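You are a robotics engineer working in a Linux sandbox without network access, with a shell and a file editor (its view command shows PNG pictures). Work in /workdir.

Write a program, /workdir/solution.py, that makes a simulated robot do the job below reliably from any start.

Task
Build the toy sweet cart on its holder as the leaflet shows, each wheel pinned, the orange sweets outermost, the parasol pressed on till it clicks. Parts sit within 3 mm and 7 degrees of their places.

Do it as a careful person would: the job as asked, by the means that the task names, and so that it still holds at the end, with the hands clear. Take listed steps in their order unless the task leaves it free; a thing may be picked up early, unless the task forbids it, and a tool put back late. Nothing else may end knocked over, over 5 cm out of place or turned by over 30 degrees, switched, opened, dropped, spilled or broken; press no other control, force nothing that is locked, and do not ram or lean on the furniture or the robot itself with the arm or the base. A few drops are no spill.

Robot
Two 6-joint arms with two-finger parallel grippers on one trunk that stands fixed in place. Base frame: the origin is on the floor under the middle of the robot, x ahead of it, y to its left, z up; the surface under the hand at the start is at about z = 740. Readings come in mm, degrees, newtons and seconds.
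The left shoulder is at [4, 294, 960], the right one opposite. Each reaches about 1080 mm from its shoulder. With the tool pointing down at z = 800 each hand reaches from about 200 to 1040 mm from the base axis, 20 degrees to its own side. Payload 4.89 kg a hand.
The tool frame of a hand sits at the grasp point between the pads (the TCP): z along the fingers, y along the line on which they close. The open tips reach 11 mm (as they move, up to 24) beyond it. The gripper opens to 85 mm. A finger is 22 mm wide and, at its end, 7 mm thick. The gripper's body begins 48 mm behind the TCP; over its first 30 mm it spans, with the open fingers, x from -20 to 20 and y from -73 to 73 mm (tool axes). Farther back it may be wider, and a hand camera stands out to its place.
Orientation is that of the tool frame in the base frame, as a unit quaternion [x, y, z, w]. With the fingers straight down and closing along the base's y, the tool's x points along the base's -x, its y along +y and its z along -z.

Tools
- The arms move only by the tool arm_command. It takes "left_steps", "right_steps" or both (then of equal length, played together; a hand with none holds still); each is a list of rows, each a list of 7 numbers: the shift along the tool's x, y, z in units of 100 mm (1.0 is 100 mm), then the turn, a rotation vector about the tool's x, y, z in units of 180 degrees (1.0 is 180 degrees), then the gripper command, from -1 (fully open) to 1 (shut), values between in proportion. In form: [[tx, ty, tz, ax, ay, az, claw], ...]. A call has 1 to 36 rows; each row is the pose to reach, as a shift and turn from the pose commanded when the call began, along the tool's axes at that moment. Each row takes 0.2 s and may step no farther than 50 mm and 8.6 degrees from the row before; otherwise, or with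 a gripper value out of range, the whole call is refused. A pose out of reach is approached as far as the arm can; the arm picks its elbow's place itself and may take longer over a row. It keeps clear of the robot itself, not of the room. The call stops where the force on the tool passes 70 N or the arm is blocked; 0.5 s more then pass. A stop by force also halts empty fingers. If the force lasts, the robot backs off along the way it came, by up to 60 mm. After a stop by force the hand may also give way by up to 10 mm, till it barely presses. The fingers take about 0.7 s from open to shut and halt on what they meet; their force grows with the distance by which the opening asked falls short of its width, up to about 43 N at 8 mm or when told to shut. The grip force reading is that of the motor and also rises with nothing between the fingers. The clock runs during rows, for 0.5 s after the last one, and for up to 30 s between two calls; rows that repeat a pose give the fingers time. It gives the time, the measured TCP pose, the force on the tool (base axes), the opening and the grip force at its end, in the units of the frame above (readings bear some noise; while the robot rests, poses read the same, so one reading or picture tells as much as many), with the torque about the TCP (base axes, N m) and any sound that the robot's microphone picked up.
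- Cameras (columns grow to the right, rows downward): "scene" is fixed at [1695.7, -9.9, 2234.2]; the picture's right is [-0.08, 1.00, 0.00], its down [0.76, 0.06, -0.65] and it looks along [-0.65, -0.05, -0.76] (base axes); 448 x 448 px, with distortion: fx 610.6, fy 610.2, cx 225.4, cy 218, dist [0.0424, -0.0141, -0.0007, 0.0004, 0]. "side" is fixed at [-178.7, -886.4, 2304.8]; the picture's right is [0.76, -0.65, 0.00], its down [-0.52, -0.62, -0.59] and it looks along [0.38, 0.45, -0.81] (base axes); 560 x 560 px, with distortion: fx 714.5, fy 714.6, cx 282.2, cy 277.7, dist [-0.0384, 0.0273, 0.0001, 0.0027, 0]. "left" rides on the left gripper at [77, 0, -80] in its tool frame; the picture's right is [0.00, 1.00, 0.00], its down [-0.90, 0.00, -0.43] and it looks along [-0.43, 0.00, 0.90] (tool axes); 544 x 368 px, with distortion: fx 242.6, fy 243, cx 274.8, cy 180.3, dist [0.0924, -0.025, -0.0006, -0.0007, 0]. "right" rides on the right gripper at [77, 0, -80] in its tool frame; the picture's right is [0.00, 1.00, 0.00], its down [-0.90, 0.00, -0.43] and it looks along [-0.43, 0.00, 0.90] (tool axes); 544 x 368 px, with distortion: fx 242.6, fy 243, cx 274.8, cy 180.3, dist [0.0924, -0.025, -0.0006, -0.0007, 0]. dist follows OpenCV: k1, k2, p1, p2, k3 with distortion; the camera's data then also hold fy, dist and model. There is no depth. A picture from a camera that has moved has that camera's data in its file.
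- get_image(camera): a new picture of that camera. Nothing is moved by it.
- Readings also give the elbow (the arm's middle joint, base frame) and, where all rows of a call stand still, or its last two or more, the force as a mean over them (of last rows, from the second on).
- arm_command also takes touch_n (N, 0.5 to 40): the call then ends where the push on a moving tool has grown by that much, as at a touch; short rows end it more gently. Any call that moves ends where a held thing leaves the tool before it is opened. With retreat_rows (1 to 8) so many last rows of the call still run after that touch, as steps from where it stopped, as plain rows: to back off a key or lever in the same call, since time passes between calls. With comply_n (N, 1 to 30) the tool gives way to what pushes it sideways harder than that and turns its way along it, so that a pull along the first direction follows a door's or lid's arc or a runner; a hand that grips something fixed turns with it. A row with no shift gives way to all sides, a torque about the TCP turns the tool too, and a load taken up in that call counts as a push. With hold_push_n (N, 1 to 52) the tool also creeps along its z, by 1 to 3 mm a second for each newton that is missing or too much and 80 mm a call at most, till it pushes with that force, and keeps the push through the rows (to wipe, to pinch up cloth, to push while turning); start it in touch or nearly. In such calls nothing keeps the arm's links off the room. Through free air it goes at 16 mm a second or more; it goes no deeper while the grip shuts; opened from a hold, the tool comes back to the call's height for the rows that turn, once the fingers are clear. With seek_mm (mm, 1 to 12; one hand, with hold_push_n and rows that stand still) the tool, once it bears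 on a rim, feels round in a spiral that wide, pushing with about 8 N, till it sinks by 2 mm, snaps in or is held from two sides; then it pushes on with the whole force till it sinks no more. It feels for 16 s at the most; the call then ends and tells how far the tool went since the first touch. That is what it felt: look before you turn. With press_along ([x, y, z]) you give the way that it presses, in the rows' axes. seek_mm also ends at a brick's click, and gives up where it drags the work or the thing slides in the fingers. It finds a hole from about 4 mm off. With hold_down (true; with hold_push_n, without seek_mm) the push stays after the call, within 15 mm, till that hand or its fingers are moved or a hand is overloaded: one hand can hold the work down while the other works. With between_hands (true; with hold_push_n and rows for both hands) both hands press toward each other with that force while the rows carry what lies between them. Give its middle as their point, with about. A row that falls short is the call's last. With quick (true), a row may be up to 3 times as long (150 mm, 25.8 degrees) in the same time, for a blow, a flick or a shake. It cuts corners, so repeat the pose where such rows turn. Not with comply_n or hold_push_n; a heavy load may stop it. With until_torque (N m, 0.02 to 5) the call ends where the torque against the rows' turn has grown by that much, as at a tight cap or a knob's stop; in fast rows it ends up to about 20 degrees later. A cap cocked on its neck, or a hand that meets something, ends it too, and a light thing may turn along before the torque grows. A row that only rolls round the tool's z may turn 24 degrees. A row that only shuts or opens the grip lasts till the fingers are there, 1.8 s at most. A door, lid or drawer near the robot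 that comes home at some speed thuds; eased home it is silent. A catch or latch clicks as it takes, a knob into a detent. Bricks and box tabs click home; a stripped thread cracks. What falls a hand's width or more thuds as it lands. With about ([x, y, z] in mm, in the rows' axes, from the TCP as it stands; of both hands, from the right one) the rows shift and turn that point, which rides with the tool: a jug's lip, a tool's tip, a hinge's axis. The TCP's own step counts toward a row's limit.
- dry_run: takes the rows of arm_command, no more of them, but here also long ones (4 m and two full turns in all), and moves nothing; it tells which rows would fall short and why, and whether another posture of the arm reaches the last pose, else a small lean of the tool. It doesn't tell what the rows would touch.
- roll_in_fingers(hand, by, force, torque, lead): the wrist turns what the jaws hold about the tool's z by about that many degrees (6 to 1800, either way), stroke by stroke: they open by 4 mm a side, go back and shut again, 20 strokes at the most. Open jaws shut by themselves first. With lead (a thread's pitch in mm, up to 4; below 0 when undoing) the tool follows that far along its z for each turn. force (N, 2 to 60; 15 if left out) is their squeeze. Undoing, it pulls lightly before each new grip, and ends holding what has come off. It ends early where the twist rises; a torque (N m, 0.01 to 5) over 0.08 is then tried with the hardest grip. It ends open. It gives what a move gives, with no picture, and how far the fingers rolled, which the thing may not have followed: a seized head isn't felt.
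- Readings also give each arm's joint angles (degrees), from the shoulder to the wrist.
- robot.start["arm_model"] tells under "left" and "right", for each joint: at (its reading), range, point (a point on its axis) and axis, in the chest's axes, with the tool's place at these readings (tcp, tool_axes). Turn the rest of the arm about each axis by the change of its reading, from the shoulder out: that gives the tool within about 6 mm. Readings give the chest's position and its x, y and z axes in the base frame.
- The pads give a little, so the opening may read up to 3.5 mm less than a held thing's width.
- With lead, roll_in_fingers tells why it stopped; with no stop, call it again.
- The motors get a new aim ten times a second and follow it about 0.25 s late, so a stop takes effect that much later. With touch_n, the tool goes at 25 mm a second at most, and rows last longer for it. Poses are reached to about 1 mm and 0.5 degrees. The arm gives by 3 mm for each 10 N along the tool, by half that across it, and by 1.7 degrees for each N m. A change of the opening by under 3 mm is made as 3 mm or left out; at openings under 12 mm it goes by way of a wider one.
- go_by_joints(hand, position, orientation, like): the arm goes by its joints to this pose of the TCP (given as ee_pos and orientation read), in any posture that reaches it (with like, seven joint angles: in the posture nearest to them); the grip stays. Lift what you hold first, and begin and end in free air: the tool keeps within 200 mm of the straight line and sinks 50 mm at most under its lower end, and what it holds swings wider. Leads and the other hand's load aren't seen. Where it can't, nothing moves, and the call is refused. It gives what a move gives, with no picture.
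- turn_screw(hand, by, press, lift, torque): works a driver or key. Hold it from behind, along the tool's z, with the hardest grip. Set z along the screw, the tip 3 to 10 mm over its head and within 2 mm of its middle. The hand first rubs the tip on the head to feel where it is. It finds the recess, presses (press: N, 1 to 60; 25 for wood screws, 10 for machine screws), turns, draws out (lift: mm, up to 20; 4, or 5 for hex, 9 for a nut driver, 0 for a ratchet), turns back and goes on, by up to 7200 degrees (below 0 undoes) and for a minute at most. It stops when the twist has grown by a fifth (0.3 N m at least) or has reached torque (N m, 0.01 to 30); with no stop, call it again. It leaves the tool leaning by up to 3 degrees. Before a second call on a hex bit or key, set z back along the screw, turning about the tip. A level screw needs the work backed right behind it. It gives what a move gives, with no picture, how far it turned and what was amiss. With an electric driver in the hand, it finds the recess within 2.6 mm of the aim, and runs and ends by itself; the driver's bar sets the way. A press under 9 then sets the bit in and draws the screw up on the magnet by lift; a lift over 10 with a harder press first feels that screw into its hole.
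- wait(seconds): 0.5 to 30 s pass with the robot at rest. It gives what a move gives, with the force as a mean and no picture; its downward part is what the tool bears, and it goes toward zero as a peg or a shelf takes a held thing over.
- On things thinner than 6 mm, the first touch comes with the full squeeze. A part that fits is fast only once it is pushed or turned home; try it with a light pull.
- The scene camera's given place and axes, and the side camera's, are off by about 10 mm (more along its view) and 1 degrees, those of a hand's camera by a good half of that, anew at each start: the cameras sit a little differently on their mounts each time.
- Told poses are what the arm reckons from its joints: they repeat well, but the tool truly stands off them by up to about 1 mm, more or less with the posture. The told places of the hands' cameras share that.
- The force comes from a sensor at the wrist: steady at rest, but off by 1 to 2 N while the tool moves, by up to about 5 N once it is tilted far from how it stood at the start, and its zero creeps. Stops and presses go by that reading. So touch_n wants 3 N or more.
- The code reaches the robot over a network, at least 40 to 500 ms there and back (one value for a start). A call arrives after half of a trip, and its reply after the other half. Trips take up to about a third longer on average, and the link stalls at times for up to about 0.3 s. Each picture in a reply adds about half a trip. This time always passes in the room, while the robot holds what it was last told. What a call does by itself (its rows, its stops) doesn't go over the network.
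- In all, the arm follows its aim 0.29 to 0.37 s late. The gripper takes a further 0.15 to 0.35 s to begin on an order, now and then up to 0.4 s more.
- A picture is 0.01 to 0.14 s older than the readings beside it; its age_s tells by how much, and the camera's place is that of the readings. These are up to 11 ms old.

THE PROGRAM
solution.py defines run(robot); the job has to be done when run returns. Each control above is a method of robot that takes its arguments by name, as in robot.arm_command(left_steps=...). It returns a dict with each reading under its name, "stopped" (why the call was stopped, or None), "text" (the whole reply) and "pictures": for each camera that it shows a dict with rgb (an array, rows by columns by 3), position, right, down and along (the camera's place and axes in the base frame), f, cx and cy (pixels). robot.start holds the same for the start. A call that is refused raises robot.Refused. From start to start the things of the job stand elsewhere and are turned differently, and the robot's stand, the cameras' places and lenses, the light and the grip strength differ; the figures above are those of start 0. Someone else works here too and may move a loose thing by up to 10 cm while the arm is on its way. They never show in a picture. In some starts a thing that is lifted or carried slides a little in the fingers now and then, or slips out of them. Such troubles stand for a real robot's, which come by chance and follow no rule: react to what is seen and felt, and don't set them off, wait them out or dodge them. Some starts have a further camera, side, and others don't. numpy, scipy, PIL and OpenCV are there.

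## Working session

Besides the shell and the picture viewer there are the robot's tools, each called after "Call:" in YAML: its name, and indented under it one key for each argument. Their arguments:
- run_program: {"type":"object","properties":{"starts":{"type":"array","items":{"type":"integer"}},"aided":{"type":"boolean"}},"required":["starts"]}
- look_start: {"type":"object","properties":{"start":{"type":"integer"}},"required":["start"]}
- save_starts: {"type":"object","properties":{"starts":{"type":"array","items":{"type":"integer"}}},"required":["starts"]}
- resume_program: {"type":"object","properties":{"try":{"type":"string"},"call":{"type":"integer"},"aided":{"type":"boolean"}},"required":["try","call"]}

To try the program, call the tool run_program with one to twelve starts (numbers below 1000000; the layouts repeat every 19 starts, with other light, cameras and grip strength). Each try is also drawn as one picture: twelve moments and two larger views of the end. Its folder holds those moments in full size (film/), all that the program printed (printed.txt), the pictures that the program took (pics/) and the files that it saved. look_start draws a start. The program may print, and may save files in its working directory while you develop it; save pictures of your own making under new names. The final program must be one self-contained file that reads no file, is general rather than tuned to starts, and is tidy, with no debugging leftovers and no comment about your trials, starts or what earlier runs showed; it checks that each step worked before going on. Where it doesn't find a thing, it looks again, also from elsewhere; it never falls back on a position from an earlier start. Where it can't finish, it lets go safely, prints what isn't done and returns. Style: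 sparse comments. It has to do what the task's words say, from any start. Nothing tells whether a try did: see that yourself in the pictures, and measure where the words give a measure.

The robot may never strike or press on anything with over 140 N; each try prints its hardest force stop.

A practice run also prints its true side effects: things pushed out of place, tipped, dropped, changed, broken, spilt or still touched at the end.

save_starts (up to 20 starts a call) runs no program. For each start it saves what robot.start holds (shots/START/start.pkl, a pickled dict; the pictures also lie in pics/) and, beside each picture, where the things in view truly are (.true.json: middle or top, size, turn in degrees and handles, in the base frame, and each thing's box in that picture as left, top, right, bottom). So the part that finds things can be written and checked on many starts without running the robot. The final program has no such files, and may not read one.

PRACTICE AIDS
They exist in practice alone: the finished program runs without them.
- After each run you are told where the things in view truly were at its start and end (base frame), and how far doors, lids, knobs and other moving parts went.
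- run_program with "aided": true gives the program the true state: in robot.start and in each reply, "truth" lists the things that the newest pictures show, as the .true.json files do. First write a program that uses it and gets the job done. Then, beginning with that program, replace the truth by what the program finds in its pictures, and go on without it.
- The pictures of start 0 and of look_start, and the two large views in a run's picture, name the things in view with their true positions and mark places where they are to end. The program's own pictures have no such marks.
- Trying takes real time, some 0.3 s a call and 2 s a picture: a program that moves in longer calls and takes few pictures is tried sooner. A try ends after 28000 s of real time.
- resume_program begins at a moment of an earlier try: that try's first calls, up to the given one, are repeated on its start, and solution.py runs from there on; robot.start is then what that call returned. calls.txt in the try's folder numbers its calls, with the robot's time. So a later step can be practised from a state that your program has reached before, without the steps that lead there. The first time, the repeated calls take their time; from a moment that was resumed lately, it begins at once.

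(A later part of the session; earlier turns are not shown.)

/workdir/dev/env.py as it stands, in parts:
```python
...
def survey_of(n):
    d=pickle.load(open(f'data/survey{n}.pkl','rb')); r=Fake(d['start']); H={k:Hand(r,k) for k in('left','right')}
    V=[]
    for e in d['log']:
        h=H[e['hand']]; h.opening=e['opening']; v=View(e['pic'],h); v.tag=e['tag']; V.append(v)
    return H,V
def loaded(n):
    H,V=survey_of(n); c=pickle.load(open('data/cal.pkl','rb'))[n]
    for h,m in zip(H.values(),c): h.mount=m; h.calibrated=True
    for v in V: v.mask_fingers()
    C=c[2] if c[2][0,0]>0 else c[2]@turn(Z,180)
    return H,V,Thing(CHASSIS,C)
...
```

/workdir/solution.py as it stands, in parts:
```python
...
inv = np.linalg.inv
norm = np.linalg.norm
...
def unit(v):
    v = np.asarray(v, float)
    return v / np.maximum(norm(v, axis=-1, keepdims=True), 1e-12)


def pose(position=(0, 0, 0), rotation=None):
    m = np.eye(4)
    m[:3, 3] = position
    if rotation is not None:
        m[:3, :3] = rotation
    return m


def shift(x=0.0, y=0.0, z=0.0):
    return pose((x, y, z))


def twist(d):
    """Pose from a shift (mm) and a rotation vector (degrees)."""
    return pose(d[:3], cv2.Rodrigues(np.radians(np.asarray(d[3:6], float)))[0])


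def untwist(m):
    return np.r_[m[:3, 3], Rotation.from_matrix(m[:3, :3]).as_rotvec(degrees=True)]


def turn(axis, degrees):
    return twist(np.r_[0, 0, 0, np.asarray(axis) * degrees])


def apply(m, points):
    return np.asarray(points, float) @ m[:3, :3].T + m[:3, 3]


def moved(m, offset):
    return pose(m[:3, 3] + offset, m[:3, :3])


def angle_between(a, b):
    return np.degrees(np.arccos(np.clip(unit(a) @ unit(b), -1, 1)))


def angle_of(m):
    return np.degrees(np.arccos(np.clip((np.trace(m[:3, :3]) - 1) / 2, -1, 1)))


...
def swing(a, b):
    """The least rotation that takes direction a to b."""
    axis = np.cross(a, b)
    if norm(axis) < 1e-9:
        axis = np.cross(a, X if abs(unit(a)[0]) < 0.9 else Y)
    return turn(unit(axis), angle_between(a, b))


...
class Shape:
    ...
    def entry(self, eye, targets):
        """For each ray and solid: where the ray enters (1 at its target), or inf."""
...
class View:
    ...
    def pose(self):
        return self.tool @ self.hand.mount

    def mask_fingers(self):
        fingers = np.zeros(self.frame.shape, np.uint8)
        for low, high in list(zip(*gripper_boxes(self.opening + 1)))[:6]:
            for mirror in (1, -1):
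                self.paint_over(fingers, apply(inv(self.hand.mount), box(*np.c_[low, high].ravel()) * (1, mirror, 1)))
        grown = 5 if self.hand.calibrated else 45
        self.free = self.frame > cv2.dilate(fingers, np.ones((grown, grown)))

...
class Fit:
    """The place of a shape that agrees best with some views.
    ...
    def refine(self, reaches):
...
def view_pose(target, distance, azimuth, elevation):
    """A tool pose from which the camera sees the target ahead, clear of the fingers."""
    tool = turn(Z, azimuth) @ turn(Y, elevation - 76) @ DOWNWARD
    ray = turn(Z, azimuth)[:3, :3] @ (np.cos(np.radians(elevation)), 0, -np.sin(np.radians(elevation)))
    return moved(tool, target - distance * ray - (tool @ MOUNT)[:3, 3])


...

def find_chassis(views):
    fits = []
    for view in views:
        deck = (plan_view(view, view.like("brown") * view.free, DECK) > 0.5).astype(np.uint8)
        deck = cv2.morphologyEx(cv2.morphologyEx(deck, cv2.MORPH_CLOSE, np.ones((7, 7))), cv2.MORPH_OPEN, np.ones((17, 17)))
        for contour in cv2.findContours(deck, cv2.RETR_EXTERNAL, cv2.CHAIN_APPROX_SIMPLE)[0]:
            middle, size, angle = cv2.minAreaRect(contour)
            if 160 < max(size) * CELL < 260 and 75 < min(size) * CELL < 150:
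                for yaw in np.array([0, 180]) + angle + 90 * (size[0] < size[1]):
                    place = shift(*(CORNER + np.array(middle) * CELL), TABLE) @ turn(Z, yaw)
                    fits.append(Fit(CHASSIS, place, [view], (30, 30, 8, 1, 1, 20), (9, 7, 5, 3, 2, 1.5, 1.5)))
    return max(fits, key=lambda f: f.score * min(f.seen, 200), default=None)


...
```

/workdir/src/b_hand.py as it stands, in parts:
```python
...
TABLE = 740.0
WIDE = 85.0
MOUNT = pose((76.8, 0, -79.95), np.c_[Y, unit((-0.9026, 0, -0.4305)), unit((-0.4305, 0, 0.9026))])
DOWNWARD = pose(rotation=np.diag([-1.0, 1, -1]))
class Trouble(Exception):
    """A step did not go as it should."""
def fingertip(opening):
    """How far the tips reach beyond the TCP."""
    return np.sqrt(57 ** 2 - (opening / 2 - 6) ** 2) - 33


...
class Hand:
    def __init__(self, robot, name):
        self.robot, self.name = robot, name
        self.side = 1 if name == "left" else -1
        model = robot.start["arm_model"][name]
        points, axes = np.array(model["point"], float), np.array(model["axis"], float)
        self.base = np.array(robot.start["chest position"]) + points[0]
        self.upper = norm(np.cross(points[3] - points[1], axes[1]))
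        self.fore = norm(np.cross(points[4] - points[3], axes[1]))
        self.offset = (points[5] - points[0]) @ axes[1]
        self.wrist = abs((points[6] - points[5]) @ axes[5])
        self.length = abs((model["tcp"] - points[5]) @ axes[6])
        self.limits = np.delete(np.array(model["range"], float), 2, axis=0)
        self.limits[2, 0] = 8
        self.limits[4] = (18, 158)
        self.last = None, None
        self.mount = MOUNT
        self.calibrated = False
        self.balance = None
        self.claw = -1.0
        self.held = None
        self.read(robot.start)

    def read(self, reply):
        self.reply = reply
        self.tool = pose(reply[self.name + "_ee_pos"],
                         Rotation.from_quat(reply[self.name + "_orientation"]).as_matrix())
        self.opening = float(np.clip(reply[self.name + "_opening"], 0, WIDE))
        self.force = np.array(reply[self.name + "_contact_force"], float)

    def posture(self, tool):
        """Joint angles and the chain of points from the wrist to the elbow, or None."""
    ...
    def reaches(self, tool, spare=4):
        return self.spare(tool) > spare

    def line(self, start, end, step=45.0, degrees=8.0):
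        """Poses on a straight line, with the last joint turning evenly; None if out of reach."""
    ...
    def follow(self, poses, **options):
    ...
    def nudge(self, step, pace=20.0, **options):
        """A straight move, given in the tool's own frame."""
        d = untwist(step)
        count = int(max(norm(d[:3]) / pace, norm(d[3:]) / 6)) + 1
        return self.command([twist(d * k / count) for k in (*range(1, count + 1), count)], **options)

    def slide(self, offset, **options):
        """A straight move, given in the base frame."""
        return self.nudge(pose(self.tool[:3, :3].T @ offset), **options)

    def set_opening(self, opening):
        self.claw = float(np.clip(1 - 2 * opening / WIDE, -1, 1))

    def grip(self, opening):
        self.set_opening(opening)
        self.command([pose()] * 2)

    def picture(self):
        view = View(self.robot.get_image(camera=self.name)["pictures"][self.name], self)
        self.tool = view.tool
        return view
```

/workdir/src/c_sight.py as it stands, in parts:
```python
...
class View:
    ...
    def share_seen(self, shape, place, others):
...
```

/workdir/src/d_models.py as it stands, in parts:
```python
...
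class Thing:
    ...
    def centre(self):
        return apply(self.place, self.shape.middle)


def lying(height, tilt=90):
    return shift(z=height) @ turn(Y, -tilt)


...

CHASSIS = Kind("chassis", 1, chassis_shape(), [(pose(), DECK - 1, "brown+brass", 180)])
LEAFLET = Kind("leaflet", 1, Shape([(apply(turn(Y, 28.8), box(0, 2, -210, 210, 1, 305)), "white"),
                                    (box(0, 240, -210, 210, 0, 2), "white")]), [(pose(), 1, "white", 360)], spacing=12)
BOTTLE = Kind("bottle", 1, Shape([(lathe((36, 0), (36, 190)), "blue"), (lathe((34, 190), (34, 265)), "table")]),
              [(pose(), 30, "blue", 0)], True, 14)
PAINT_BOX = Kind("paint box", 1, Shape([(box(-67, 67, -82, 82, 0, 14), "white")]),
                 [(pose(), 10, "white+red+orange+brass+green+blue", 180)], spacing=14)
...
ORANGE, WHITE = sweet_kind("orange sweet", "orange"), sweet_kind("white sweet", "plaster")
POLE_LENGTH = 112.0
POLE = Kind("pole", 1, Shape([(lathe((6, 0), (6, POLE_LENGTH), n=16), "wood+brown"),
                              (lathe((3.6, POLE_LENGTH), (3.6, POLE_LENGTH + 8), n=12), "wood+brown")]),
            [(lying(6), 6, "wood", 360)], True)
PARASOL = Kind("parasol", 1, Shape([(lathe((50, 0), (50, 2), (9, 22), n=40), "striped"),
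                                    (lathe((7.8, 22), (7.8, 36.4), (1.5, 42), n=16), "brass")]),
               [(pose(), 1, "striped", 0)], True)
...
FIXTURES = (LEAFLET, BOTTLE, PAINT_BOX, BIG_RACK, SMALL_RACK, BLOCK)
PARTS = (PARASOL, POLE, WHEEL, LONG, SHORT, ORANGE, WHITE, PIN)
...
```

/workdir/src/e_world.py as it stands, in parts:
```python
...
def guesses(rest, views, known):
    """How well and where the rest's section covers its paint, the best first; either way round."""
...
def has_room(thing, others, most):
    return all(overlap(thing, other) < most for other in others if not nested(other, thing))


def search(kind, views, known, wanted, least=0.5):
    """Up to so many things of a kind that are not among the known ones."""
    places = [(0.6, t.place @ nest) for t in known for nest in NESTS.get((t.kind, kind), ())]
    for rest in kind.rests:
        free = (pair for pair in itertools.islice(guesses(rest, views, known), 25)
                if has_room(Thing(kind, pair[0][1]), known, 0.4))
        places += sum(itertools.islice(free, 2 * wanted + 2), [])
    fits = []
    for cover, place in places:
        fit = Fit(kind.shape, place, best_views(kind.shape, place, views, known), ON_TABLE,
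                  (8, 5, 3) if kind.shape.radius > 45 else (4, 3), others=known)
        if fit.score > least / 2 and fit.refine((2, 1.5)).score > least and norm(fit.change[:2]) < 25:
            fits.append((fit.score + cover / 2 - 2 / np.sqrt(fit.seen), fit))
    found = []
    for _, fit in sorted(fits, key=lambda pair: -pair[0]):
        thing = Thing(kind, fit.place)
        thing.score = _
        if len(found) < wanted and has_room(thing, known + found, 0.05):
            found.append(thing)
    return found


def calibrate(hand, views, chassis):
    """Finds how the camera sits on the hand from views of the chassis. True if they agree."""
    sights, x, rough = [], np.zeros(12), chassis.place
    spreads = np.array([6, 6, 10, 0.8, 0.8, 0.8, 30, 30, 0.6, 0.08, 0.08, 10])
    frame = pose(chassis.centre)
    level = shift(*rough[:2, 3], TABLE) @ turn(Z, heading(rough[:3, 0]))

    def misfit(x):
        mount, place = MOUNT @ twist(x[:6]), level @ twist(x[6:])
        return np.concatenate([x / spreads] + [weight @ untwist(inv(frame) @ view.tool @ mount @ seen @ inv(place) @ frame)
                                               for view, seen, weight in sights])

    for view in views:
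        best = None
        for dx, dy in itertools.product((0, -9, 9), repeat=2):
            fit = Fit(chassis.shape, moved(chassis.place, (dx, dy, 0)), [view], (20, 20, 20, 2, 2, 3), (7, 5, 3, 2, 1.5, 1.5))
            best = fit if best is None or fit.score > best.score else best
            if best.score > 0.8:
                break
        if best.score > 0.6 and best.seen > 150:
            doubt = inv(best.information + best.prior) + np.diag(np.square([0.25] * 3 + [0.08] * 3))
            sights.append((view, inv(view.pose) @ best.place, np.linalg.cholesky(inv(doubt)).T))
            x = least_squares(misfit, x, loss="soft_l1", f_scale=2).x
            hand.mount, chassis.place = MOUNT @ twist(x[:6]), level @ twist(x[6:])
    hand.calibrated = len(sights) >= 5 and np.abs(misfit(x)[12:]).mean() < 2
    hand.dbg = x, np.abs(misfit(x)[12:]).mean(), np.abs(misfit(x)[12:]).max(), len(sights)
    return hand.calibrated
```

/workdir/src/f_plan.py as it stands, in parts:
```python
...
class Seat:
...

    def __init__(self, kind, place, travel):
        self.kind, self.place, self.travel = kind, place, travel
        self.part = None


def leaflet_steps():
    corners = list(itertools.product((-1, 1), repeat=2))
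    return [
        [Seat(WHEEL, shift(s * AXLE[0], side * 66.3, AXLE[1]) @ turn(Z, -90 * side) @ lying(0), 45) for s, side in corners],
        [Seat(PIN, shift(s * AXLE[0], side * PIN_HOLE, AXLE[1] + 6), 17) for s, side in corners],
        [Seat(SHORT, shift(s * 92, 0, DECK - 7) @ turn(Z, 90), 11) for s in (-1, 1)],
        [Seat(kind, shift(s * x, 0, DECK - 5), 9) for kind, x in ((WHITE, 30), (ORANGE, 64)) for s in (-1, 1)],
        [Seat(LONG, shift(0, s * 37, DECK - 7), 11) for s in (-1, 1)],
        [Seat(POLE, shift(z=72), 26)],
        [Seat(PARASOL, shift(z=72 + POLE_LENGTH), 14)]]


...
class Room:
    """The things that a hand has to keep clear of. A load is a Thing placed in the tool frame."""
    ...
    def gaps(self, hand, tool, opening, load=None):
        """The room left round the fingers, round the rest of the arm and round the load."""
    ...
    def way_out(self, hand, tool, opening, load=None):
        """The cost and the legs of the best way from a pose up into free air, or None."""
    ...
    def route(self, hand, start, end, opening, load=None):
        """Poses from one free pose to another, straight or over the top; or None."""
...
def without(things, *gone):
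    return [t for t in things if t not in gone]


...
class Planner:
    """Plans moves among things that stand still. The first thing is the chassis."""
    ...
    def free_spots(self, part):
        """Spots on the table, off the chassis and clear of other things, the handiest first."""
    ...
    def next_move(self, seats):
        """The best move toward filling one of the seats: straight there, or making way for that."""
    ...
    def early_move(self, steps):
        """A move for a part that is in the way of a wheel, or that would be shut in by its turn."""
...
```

```bash
cd /workdir; python3 - <<'E'
s=open('src/e_world.py').read()
s=s.replace('''def search(kind, views, known, wanted, least=0.5):''','''def search(kind, views, known, wanted, least=0.6):''')
s=s.replace('''        if fit.score > least / 2 and fit.refine((2, 1.5)).score > least and norm(fit.change[:2]) < 25:
''','''        if fit.score > 0.2 and fit.refine((2, 1.5)).score > 0.35 and norm(fit.change[:2]) < 25:
''')
s=s.replace('''    for _, fit in sorted(fits, key=lambda pair: -pair[0]):
        thing = Thing(kind, fit.place)
        thing.score = _
        if len(found) < wanted and has_room(thing, known + found, 0.05):''','''    for worth, fit in sorted(fits, key=lambda pair: -pair[0]):
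        thing = Thing(kind, fit.place)
        thing.score = worth  #dbg
        if len(found) < wanted and worth > least and has_room(thing, known + found, 0.05):''')
s=s.replace('''def calibrate(hand''','''def find_chassis(views):
    fits = [Fit(CHASSIS.shape, place, [view], (30, 30, 8, 1, 1, 20), (9, 7, 5, 3, 2, 1.5, 1.5))
            for view in views for pair in itertools.islice(guesses(CHASSIS.rests[0], [view], []), 3) for _, place in pair]
    best = max(fits, key=lambda fit: fit.score * min(fit.seen, 200), default=None)
    return Thing(CHASSIS, best.place) if best and best.score > 0.55 and best.seen > 100 else None


def calibrate(hand''')
s=s.replace("len(sights)\n    return hand.calibrated","len(sights)  #dbg\n    return hand.calibrated")
open('src/e_world.py','w').write(s)
s=open('src/d_models.py').read()
s=s.replace('"brown+brass", 180)]','"brown+brass", 360)]')
open('src/d_models.py','w').write(s)
s=open('src/b_hand.py').read()
s=s.replace("        self.held = None\n","        self.held, self.load = None, None\n")
s=s.replace('''        self.force = np.array(reply[self.name + "_contact_force"], float)
''','''        self.force = np.array(reply[self.name + "_contact_force"], float)
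        self.clicked |= "click" in reply.get("text", "").lower()
''').replace("        self.claw = -1.0\n","        self.claw = -1.0\n        self.clicked = False\n")
open('src/b_hand.py','w').write(s)
E
cat > src/g_job.py <<'E'


# ---------------------------------------------------------------- the job

CHASSIS_VIEWS = ((90, 78, 230), (0, 50, 260), (-60, 42, 250), (-90, 80, 230), (-120, 42, 250), (-160, 64, 240))


def standing_spreads(thing, sideways, yaw):
    spins = thing.kind.round and abs(thing.place[2, 2]) > 0.95
    return sideways, sideways, 0.5, 0.3, 0.3, 0.01 if spins else yaw


def split(legs, length):
    """The legs up to a length along them, and the rest."""
    near, far = [], []
    for leg in legs:
        share = np.clip(length / max(norm(leg), 1e-6), 0, 1)
        near += [leg * share] * int(share > 0)
        far += [leg * (1 - share)] * int(share < 1)
        length -= norm(leg)
    return near, far


class Job:
    def __init__(self, robot):
        self.hands = [Hand(robot, name) for name in ("left", "right")]
        self.steps = leaflet_steps()
        self.things = []
        self.parked = set()
        self.troubles = 0

    @property
    def chassis(self):
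        return self.things[0]

    def room(self, hand):
        return Room(without(self.things, hand.held))

    # ---- moving

    def go(self, hand, tool):
        """Travels through free air, with the other hand out of the way."""
        for other in without(self.hands, hand):
            self.park(other)
        self.parked.discard(hand)
        self.travel(hand, tool)

    def park(self, hand):
        if hand not in self.parked:
            self.travel(hand, shift(350, 580 * hand.side, 1090) @ DOWNWARD)
            self.parked.add(hand)

    def travel(self, hand, tool):
        if len(self.things) < 2:
            poses = hand.line(hand.tool, tool)
        else:
            self.back_out(hand)
            poses = self.room(hand).route(hand, hand.tool, tool, hand.opening, hand.load)
        if poses is None:
            raise Trouble("no free way")
        if hand.follow(poses) or norm(hand.tool[:3, 3] - tool[:3, 3]) > 8:
            raise Trouble("the arm was stopped on its way")

    def back_out(self, hand):
        if hand.tool[2, 3] < TABLE + 140:
            way = self.room(hand).way_out(hand, hand.tool, hand.opening, hand.load)
            self.walk(hand, way[1] if way else [-30 * hand.tool[:3, 2], 60 * Z], guard=None if way else 15)

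    def walk(self, hand, legs, end=None, guard=None, pace=20.0):
        """Straight legs; given an end pose, the legs that lead up from it, walked backward."""
        if end is None:
            corners = [hand.tool] + [moved(hand.tool, offset) for offset in np.cumsum(legs, axis=0)]
        else:
            corners = [hand.tool] + [moved(end, sum(legs[:k], np.zeros(3))) for k in range(len(legs))][::-1]
        poses = []
        for a, b in zip(corners, corners[1:]):
            step = untwist(inv(a) @ b)
            count = int(max(norm(step[:3]) / pace, norm(step[3:]) / 6)) + 1
            poses += [a @ twist(step * k / count) for k in (*range(1, count + 1), count)]
        if poses and hand.follow(poses, **({"touch_n": guard} if guard else {})):
            raise Trouble("the hand met something")

    # ---- looking

    def look(self, hand, target, distance, azimuth, elevation):
        """A list with the view from there, or an empty one if the hand can't get there."""
        tool = view_pose(np.asarray(target, float), distance, azimuth, elevation)
        if not hand.reaches(tool) or (len(self.things) > 1 and self.room(hand).gaps(hand, tool, WIDE).min() < 24):
            return []
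        hand.set_opening(WIDE)
        try:
            self.go(hand, tool)
        except Trouble:
            return []
        return [hand.picture()]

    def survey(self):
        views = []
        for hand in self.hands:
            own = self.look(hand, (640, 30 * hand.side, 790), 380, 0, 76)
            for x, y in itertools.product((540, 760), (0, 200, -200)):
                self.things = self.things or list(filter(None, [find_chassis(own[-1:])]))
                own += [] if self.things else self.look(hand, (x, y, 790), 380, 0, 76)
            if not self.things:
                raise Trouble("the chassis is not to be seen")
            views += self.look_over_table(hand, 0)
            for tilt in (0, 8):
                for azimuth, elevation, distance in () if hand.calibrated else CHASSIS_VIEWS:
                    own += self.look(hand, self.chassis.place[:3, 3] + 50 * Z, distance + 3 * tilt,
                                     azimuth * hand.side + 2 * tilt, min(elevation + tilt, 80))
                if hand.calibrated or calibrate(hand, own[-7:], self.chassis):
                    break
            else:
                raise Trouble(f"the {hand.name} camera's views don't agree")
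            log("cal", hand.dbg, self.chassis.place[:3, 3])  #dbg
            views += own + self.look_over_table(hand, 1)
        for view in views:
            view.mask_fingers()
        self.chassis.place = max((self.chassis.place @ turn(Z, flip) for flip in (0, 180)),
                                 key=lambda place: Fit(CHASSIS.shape, place, own, [0.3] * 6, (2,)).score)
        self.find(FIXTURES + PARTS, views)
        for kind in FIXTURES + PARTS:
            log(kind.name, [(round(t.score, 2), t.centre.round(1)) for t in self.things if t.kind is kind])  #dbg

    def look_over_table(self, hand, crosswise):
        if crosswise:
            sights = [((650, y * hand.side, TABLE), 350, -90 * hand.side, 76) for y in (110, 310, 510)]
        else:
            sights = [((x, 320 * hand.side, TABLE), d, 0, 76) for x, d in ((860, 390), (650, 320), (420, 320))]
        return [view for sight in sights for view in self.look(hand, *sight)]

    def missing(self, kind):
        return kind.count - sum(t.kind is kind for t in self.things)

    def find(self, kinds, views):
        for kind in kinds:
            if self.missing(kind) and views:
                self.things += search(kind, views, self.things, self.missing(kind))

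    def look_round(self, target, count=3, distance=210, hands=None):
        """Views of a spot from several sides, none of them hidden."""
        views, probe = [], moved(pose(), target)
        hands = hands or sorted(self.hands, key=lambda h: h in self.parked)
        for hand in hands:
            sights = []
            for azimuth, elevation in itertools.product(range(0, 360, 30), (75, 58, 42, 30)):
                tool = view_pose(target, distance, azimuth, elevation)
                eye = (tool @ MOUNT)[:3, 3]
                hidden = np.mean([any((t.shape.entry(apply(inv(t.place), eye), apply(inv(t.place), [target + d])) < 0.97).any()
                                      for t in self.things if norm(t.centre - target) < t.shape.radius + 150
                                      and norm(t.centre - target) > 1) for d in (0, 9 * X, -9 * X, 9 * Y, -9 * Y)])
                if hidden < 0.7 and hand.reaches(tool):
                    sights.append((unit(eye - target), tool, hidden, azimuth, elevation))
            while sights and len(views) < count:
                def worth(sight):
                    apart = min((angle_between(sight[0], v.pose[:3, 3] - target) for v in views), default=0)
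                    return min(apart, 55) - 60 * sight[2] + sight[4] / 5 - angle_of(inv(hand.tool) @ sight[1]) / 8
                best = max(range(len(sights)), key=lambda k: worth(sights[k]))
                views += self.look(hand, target, distance, *sights.pop(best)[3:])
        return views

    def doubted(self, view, spot, reach=200):
        """Loose things near a spot that the view should show where they are thought to be, but doesn't."""
        found = []
        for thing in self.things[1:]:
            others = without(self.things, thing)
            if (thing.seat is None and thing is not view.hand.held and thing.kind not in (LEAFLET, BOTTLE, PAINT_BOX)
                    and norm((thing.centre - spot)[:2]) < reach and view.share_seen(thing.shape, thing.place, others) > 0.6):
                fit = Fit(thing.shape, thing.place, [view], standing_spreads(thing, 1.5, 2), (3, 2), others=others)
                if fit.seen > 25 and fit.score < 0.25:
                    log("doubt", thing.kind.name, thing.centre, fit.score, fit.seen)  #dbg
                    found.append(thing)
        return found

    def find_again(self, thing, spot=None):
        """Looks for a thing round where it was last, then ever farther."""
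        spot = np.r_[(thing.centre if spot is None else spot)[:2], TABLE + 15]
        self.things = without(self.things, thing)
        views = []
        for count, distance in ((3, 230), (4, 300)):
            views += self.look_round(spot, count, distance)
            if self.claim(thing, views):
                return
        self.find_anywhere(thing, views)

    def find_anywhere(self, thing, views=()):
        views = list(views)
        for hand in self.hands:
            views += self.look_over_table(hand, 0) + self.look_over_table(hand, 1)
        for attempt in range(3):
            if self.claim(thing, views):
                return
            for x, y in ((-90, 0), (90, 0), (0, -90), (0, 90)) if attempt < 2 else ():
                views += self.look_round(apply(self.chassis.place, (x * (1 + attempt), y * (1 + 2 * attempt), 10)), 3, 240)

    def claim(self, thing, views):
        found = search(thing.kind, views, self.things, 1) if views else []
        for new in found:
            log("found", thing.kind.name, new.centre, new.score)  #dbg
            thing.place = new.place
            self.things.append(thing)
        return bool(found)

    def sight_chassis(self, view):
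        """The chassis as this view sees it, free of the arm's own error."""
        fit = Fit(CHASSIS.shape, self.chassis.place, [view], (1, 1, 0.8, 0.2, 0.2, 0.25), (3, 2, 1.5),
                  frame=pose(view.tool[:3, 3]), others=self.things[1:])
        log("chassis", fit.change, round(fit.score, 2), fit.seen)  #dbg
        return fit.place if fit.score > 0.4 else self.chassis.place

    def sight_load(self, hand, view):
        """Finds how the part sits in the fingers now."""
        part, frame = hand.held, view.tool @ shift(z=fingertip(hand.opening) - 8)
        loose = 3 if part.kind in (ORANGE, WHITE) else 0.7
        fit = Fit(part.shape, view.tool @ hand.gripped, [view], (0.7, 0.7, 0.7, loose, 2, loose), (4, 3, 2, 1.5), frame)
        log("load", fit.change, round(fit.score, 2), fit.seen)  #dbg
        slid = Fit(part.shape, view.tool @ hand.gripped, [view], (6, 0.7, 6, loose, 10, loose), (10, 7, 5, 3, 2, 1.5), frame)
        log("slid", slid.change, round(slid.score, 2), slid.seen)  #dbg
        if slid.score > fit.score + 0.12 or (slid.score > fit.score - 0.03 and norm(fit.change[:3]) > 2):
            fit = slid
            hand.gripped = inv(view.tool) @ fit.place
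        if fit.score < 0.25:
            raise Trouble("it doesn't sit in the fingers as it should")
        part.place = fit.place
        hand.load.place = inv(view.tool) @ fit.place

    def check_hold(self, hand):
        if abs(hand.opening - hand.width) > 3.5:
            raise Trouble(f"the fingers stand at {hand.opening:.1f} mm")

    # ---- handling

    def take(self, move):
        """Picks a part up. False if things no longer stand as planned."""
        hand, part, stop = move.hand, move.part, move.take
        near, far = split(stop.empty, 62)
        hand.set_opening(stop.opening)
        self.go(hand, moved(stop.tool, sum(stop.empty)))
        self.walk(hand, far, moved(stop.tool, sum(near)), pace=35)
        view = hand.picture()
        fit = Fit(part.shape, part.place, [view], standing_spreads(part, 2.5, 5), (5, 3, 2, 1.5), others=without(self.things, part))
        log("take", fit.change, round(fit.score, 2), fit.seen)  #dbg
        changed = without(self.doubted(view, part.centre), part) + [part] * int(fit.seen > 12 and fit.score < 0.35)
        for thing in changed:
            self.find_again(thing)
        if changed:
            return False
        change = fit.place @ inv(part.place) if fit.seen > 12 else pose()
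        part.place = change @ part.place
        if norm(fit.change[:3]) > 4:
            return False
        tool = change @ stop.tool
        self.walk(hand, near, tool, guard=7, pace=10)
        hand.nudge(inv(hand.tool) @ tool, touch_n=5)
        error = inv(hand.tool) @ tool
        log("error", untwist(error))  #dbg
        hand.grip(0)
        hand.held, hand.width = part, stop.grasp.width
        hand.gripped = shift(error[0, 3], 0, error[2, 3]) @ stop.grasp.load
        hand.load = Thing(part.kind, hand.gripped)
        log("grip", hand.opening)  #dbg
        self.check_hold(hand)
        if part.seat is not None:
            part.seat.part = part.seat = None
        self.walk(hand, [stop.rise] + stop.loaded)
        self.check_hold(hand)
        return True

    def bring(self, hand, stop, short):
        """Carries the load to where its way in begins, or this much short of that."""
        near, far = split(stop.loaded, short)
        self.go(hand, moved(stop.tool, stop.rise + sum(stop.loaded)))
        self.check_hold(hand)
        self.walk(hand, far, moved(stop.tool, stop.rise + sum(near, np.zeros(3))), pace=30)
        self.check_hold(hand)
        return near

    def let_go(self, hand, stop):
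        hand.grip(max(stop.opening, hand.width + 8))
        hand.held.place = hand.tool @ hand.load.place
        hand.held, hand.load = None, None
        self.walk(hand, split(stop.empty, 62)[0], pace=15)

    def set_down(self, move):
        hand, part, stop = move.hand, move.part, move.leave
        near = self.bring(hand, stop, 30)
        self.sight_load(hand, hand.picture())
        tool = stop.place @ inv(hand.load.place)
        if angle_of(inv(tool) @ stop.tool) > 8 or not move.take.grasp.true:
            tool = stop.tool
        self.walk(hand, near, moved(tool, 5 * Z), guard=5)
        hand.slide(-7 * Z, pace=1.5, touch_n=3)
        self.let_go(hand, stop)
        part.asides += 1
        part.place = stop.place
        fit = Fit(part.shape, part.place, [hand.picture()], standing_spreads(part, 6, 15), (8, 5, 3, 2, 1.5),
                  others=without(self.things, part))
        log("down", fit.change, round(fit.score, 2), fit.seen)  #dbg
        if fit.score > 0.45:
            part.place = fit.place
        else:
            self.find_again(part)

    def line_up(self, hand, seat, spin, above):
        """Steers the load over its seat by sight; returns the seat's pose as the hand has to aim for it."""
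        for attempt in range(5):
            view = hand.picture()
            self.sight_load(hand, view)
            goal = self.sight_chassis(view) @ seat.place @ spin
            part = hand.held.place
            if seat.kind.round:
                goal = pose(goal[:3, 3], (swing(part[:3, 2], goal[:3, 2]) @ part)[:3, :3])
            error = untwist(inv(part) @ goal @ shift(z=above))
            log("line", error)  #dbg
            if norm(error[:2]) < 0.3 and norm(error[3:]) < (1.0 if seat.kind.round else 0.3) and abs(error[2]) < 1.5:
                break
            if hand.nudge(inv(view.tool) @ goal @ shift(z=above) @ inv(hand.load.place), pace=5, touch_n=5):
                hand.slide(goal[:3, 2] * 4)
        return goal

    def insert(self, hand, seat, goal):
        up = goal[:3, 2]
        free = hand.force
        blind = hand.tool @ MOUNT
        blind = unit(np.cross(up, np.cross(hand.held.centre - blind[:3, 3], up)))
        step = seat.play

        def left():
            return ((hand.tool @ hand.load.place)[:3, 3] - goal[:3, 3]) @ up

        at = np.zeros(3)
        for a, b in ((0, 0), (1, 0), (-1, 0), (2, 0), (-2, 0), (0, 1), (0, -1), (1, 1), (-1, -1), (1, -1), (-1, 1)):
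            offset = step * (a * blind + b * np.cross(up, blind))
            if a or b:
                hand.slide(up * (seat.travel - 1.5 - left()))
                hand.slide(offset - at)
            at = offset
            stopped = hand.slide(-up * (left() + 3), pace=2.5, touch_n=5)
            log("poke", a, b, stopped, round(left(), 2), hand.force - free, untwist(inv(goal) @ hand.tool @ hand.load.place))  #dbg
            self.check_hold(hand)
            if left() < seat.travel - 7:
                break
        else:
            hand.slide(up * (seat.travel - left()))
            raise Trouble("it doesn't go in")
        for force in (8, 12, 18):
            if left() < 1:
                break
            side = hand.force - free
            hand.slide(0.15 * (side - up * (side @ up)) + up * 0.5)
            stopped = hand.slide(-up * (left() + 4), pace=2.5, touch_n=force)
            log("push", force, stopped, round(left(), 2), hand.force - free, untwist(inv(goal) @ hand.tool @ hand.load.place))  #dbg

    def mount(self, move):
        hand, part, stop, seat = move.hand, move.part, move.leave, move.seat
        near = self.bring(hand, stop, 15)
        spin = inv(self.chassis.place @ seat.place) @ stop.place
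        self.sight_load(hand, hand.picture())
        self.walk(hand, near, moved(stop.place @ inv(hand.load.place), stop.rise), guard=6, pace=5)
        goal = self.line_up(hand, seat, spin, seat.travel)
        hand.clicked = False
        self.insert(hand, seat, goal)
        if seat.kind is PARASOL:
            for force in (20, 35, 45):
                if not hand.clicked:
                    hand.slide(-goal[:3, 2] * 22, pace=2, touch_n=force)
                    log("press", hand.reply["text"])  #dbg
        self.let_go(hand, stop)
        part.seat, seat.part, part.place = seat, part, stop.place
        view = hand.picture()
        goal = self.sight_chassis(view) @ seat.place @ spin
        fit = Fit(part.shape, goal, [view], (0.7, 0.7, 5, 4, 4, 0.5), (6, 4, 3, 2, 1.5), goal, without(self.things, part))
        log("seated", fit.change, round(fit.score, 2), fit.seen)  #dbg
        if seat.kind is POLE:
            self.steps[-1][0].place = seat.place @ shift(z=POLE_LENGTH)

    def recover(self, move):
        hand, part = move.hand, move.part
        if hand.held is not None:
            part.place = hand.tool @ hand.load.place
            if hand.opening > 3:
                self.back_out(hand)
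                planner = Planner(self.hands, without(self.things, part))
                spot = next(planner.free_spots(part))
                self.go(hand, pose((*spot, TABLE + 200), hand.tool[:3, :3]))
                hand.slide(-200 * Z, pace=5, touch_n=4)
                part.place = hand.tool @ hand.load.place
            hand.grip(min(hand.opening + 16, WIDE))
            hand.held, hand.load = None, None
        self.back_out(hand)
        self.find_again(part)

    def carry_out(self, move):
        log("MOVE", move.part.kind.name, move.hand.name, "seat" if move.seat else "aside",  #dbg
            (move.part.centre - self.chassis.place[:3, 3]).round(), move.leave.place[:3, 3] - self.chassis.place[:3, 3],  #dbg
            round(angle_between(move.take.tool[:3, 2], -Z)), round(angle_between(move.leave.tool[:3, 2], -Z)))  #dbg
        try:
            if self.take(move):
                (self.mount if move.seat else self.set_down)(move)
                return
        except Trouble as trouble:
            print(f"{move.part.kind.name}: {trouble}; trying again")
            move.part.failures.append((move.hand, move.take.grasp))
            self.recover(move)
        self.troubles += 1
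        if self.troubles > 12:
            raise Trouble("too many things went wrong")

    def build(self):
        self.survey()
        while move := Planner(self.hands, self.things).early_move(self.steps):
            self.carry_out(move)
        for seats in self.steps:
            while free := [seat for seat in seats if seat.part is None]:
                move = Planner(self.hands, self.things).next_move(free)
                if move is None:
                    raise Trouble(f"no way to fit a {free[0].kind.name}")
                self.carry_out(move)


def run(robot):
    job = Job(robot)
    try:
        job.build()
    except Trouble as trouble:
        print(f"Stopped: {trouble}")
    for hand in job.hands:
        job.park(hand)
E
python3 - <<'E'
s=open('/workdir/src/f_plan.py').read()
s=s.replace('''    def __init__(self, kind, place, travel):
        self.kind, self.place, self.travel = kind, place, travel
''','''    def __init__(self, kind, place, travel, play=1.0):
        self.kind, self.place, self.travel, self.play = kind, place, travel, play
''').replace("@ lying(0), 45)","@ lying(0), 45, 1.5)").replace("AXLE[1] + 6), 17)","AXLE[1] + 6), 17, 1.3)").replace("POLE_LENGTH), 14)","POLE_LENGTH), 12, 1.5)")
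open('/workdir/src/f_plan.py','w').write(s)
s=open('/workdir/src/b_hand.py').read()
s=s.replace("        self.held, self.load = None, None\n","        self.held, self.load, self.gripped, self.width = None, None, None, 0.0\n")
open('/workdir/src/b_hand.py','w').write(s)
E
cat > dev/record.py <<'E'
import pickle as _pk, traceback as _tb, time as _time
np.set_printoptions(suppress=True, precision=2, linewidth=200)
_LOG=[]; _REC=[]
def log(*a):
    _LOG.append('%d '%len(_REC)+' '.join(str(x) for x in a).replace('np.float64','').replace('array',''))
def _pack(r):
    r=dict(r)
    r['pictures']={k:dict(p,rgb=cv2.imencode('.png',p['rgb'])[1]) for k,p in r.get('pictures',{}).items()}
    return r
class _Proxy:
    def __init__(s,r): s._r=r; s.start=r.start; s.Refused=r.Refused
    def __getattr__(s,name):
        def call(**k):
            r=getattr(s._r,name)(**k); _REC.append((name,k,_pack(r))); return r
        return call
_run=run
_print=print
def print(*a):
    log('PRINT',*a); _print(len(_REC),*a)
def run(robot):
    t=_time.time()
    try: _run(_Proxy(robot))
    except Exception: print(_tb.format_exc()[-900:])
    finally:
        _pk.dump((_pack(robot.start),_REC),open('rec.pkl','wb')); open('log.txt','w').write('\n'.join(_LOG)+'\n')
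        _print('real',round(_time.time()-t))
E
cat > dev/build.py <<'E'
import glob,sys,re
def source(extra=(),final=False):
    s=''.join(open(f).read() for f in sorted(glob.glob('/workdir/src/*.py')))
    if final: return ''.join(l for l in s.splitlines(True) if '#dbg' not in l)
    for e in extra: s+='\n\n'+open(e).read()
    return s
if __name__=='__main__':
    a=sys.argv[1:]
    open('/workdir/solution.py','w').write(source(final=True) if a==['final'] else source(['/workdir/dev/record.py']+a))
E
cat >> dev/env.py <<'E'
def log(*a): pass
E
cat > /tmp/a.py <<'E'
exec(open('/workdir/dev/env.py').read())
for s in range(19):
    H,V=survey_of(s); c=find_chassis(V[:1]); print(s,c and (c.place[:3,3]-loaded(s)[2].place[:3,3]).round(),end=';')
E
python3 /tmp/a.py; python3 dev/build.py; python3 -m pyflakes solution.py 2>&1 | head
```

```text
0 [ 6.  4. -5.];1 [-3.  6. -2.];2 [-2. -1.  2.];3 [ 1.  1. -1.];4 [1. 5. 1.];5 [ 3. -1.  6.];6 [ 5.  4. 10.];7 [-6.  2.  1.];8 [-2.  5. -5.];9 [-2.  3. -6.];10 [ 1. -0.  1.];11 [-1. -9.  3.];12 [-0.  2.  0.];13 [-9. -6. 12.];14 [-8. -2. 12.];15 [  6.  -4. -16.];16 [ 5. -2. -3.];17 [-9.  0. 11.];18 [ 3. -4.  5.];
python3.13: No module named pyflakes
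```

```bash
cd /workdir; ls; ls dev src data | head -100; wc -l src/*.py
```

```text
data
dev
ex
mont.py
pics
runs
shots
solution.py
src
start0
util.py
v
data:
cal.pkl
survey0.pkl
survey1.pkl
survey10.pkl
survey11.pkl
survey12.pkl
survey13.pkl
survey14.pkl
survey15.pkl
survey16.pkl
survey17.pkl
survey18.pkl
survey2.pkl
survey3.pkl
survey4.pkl
survey5.pkl
survey6.pkl
survey7.pkl
survey8.pkl
survey9.pkl
world0.pkl
world1.pkl
world10.pkl
world11.pkl
world12.pkl
world13.pkl
world14.pkl
world15.pkl
world16.pkl
world17.pkl
world18.pkl
world2.pkl
world3.pkl
world4.pkl
world5.pkl
world6.pkl
world7.pkl
world8.pkl
world9.pkl

dev:
build.py
dims.py
draw.py
env.py
record.py
survey0.py
t_cal.py
t_find.py
t_plan.py

src:
a_geometry.py
b_hand.py
c_sight.py
d_models.py
e_world.py
f_plan.py
g_job.py
  169 src/a_geometry.py
  193 src/b_hand.py
  231 src/c_sight.py
  152 src/d_models.py
  147 src/e_world.py
  438 src/f_plan.py
  428 src/g_job.py
 1758 total
```

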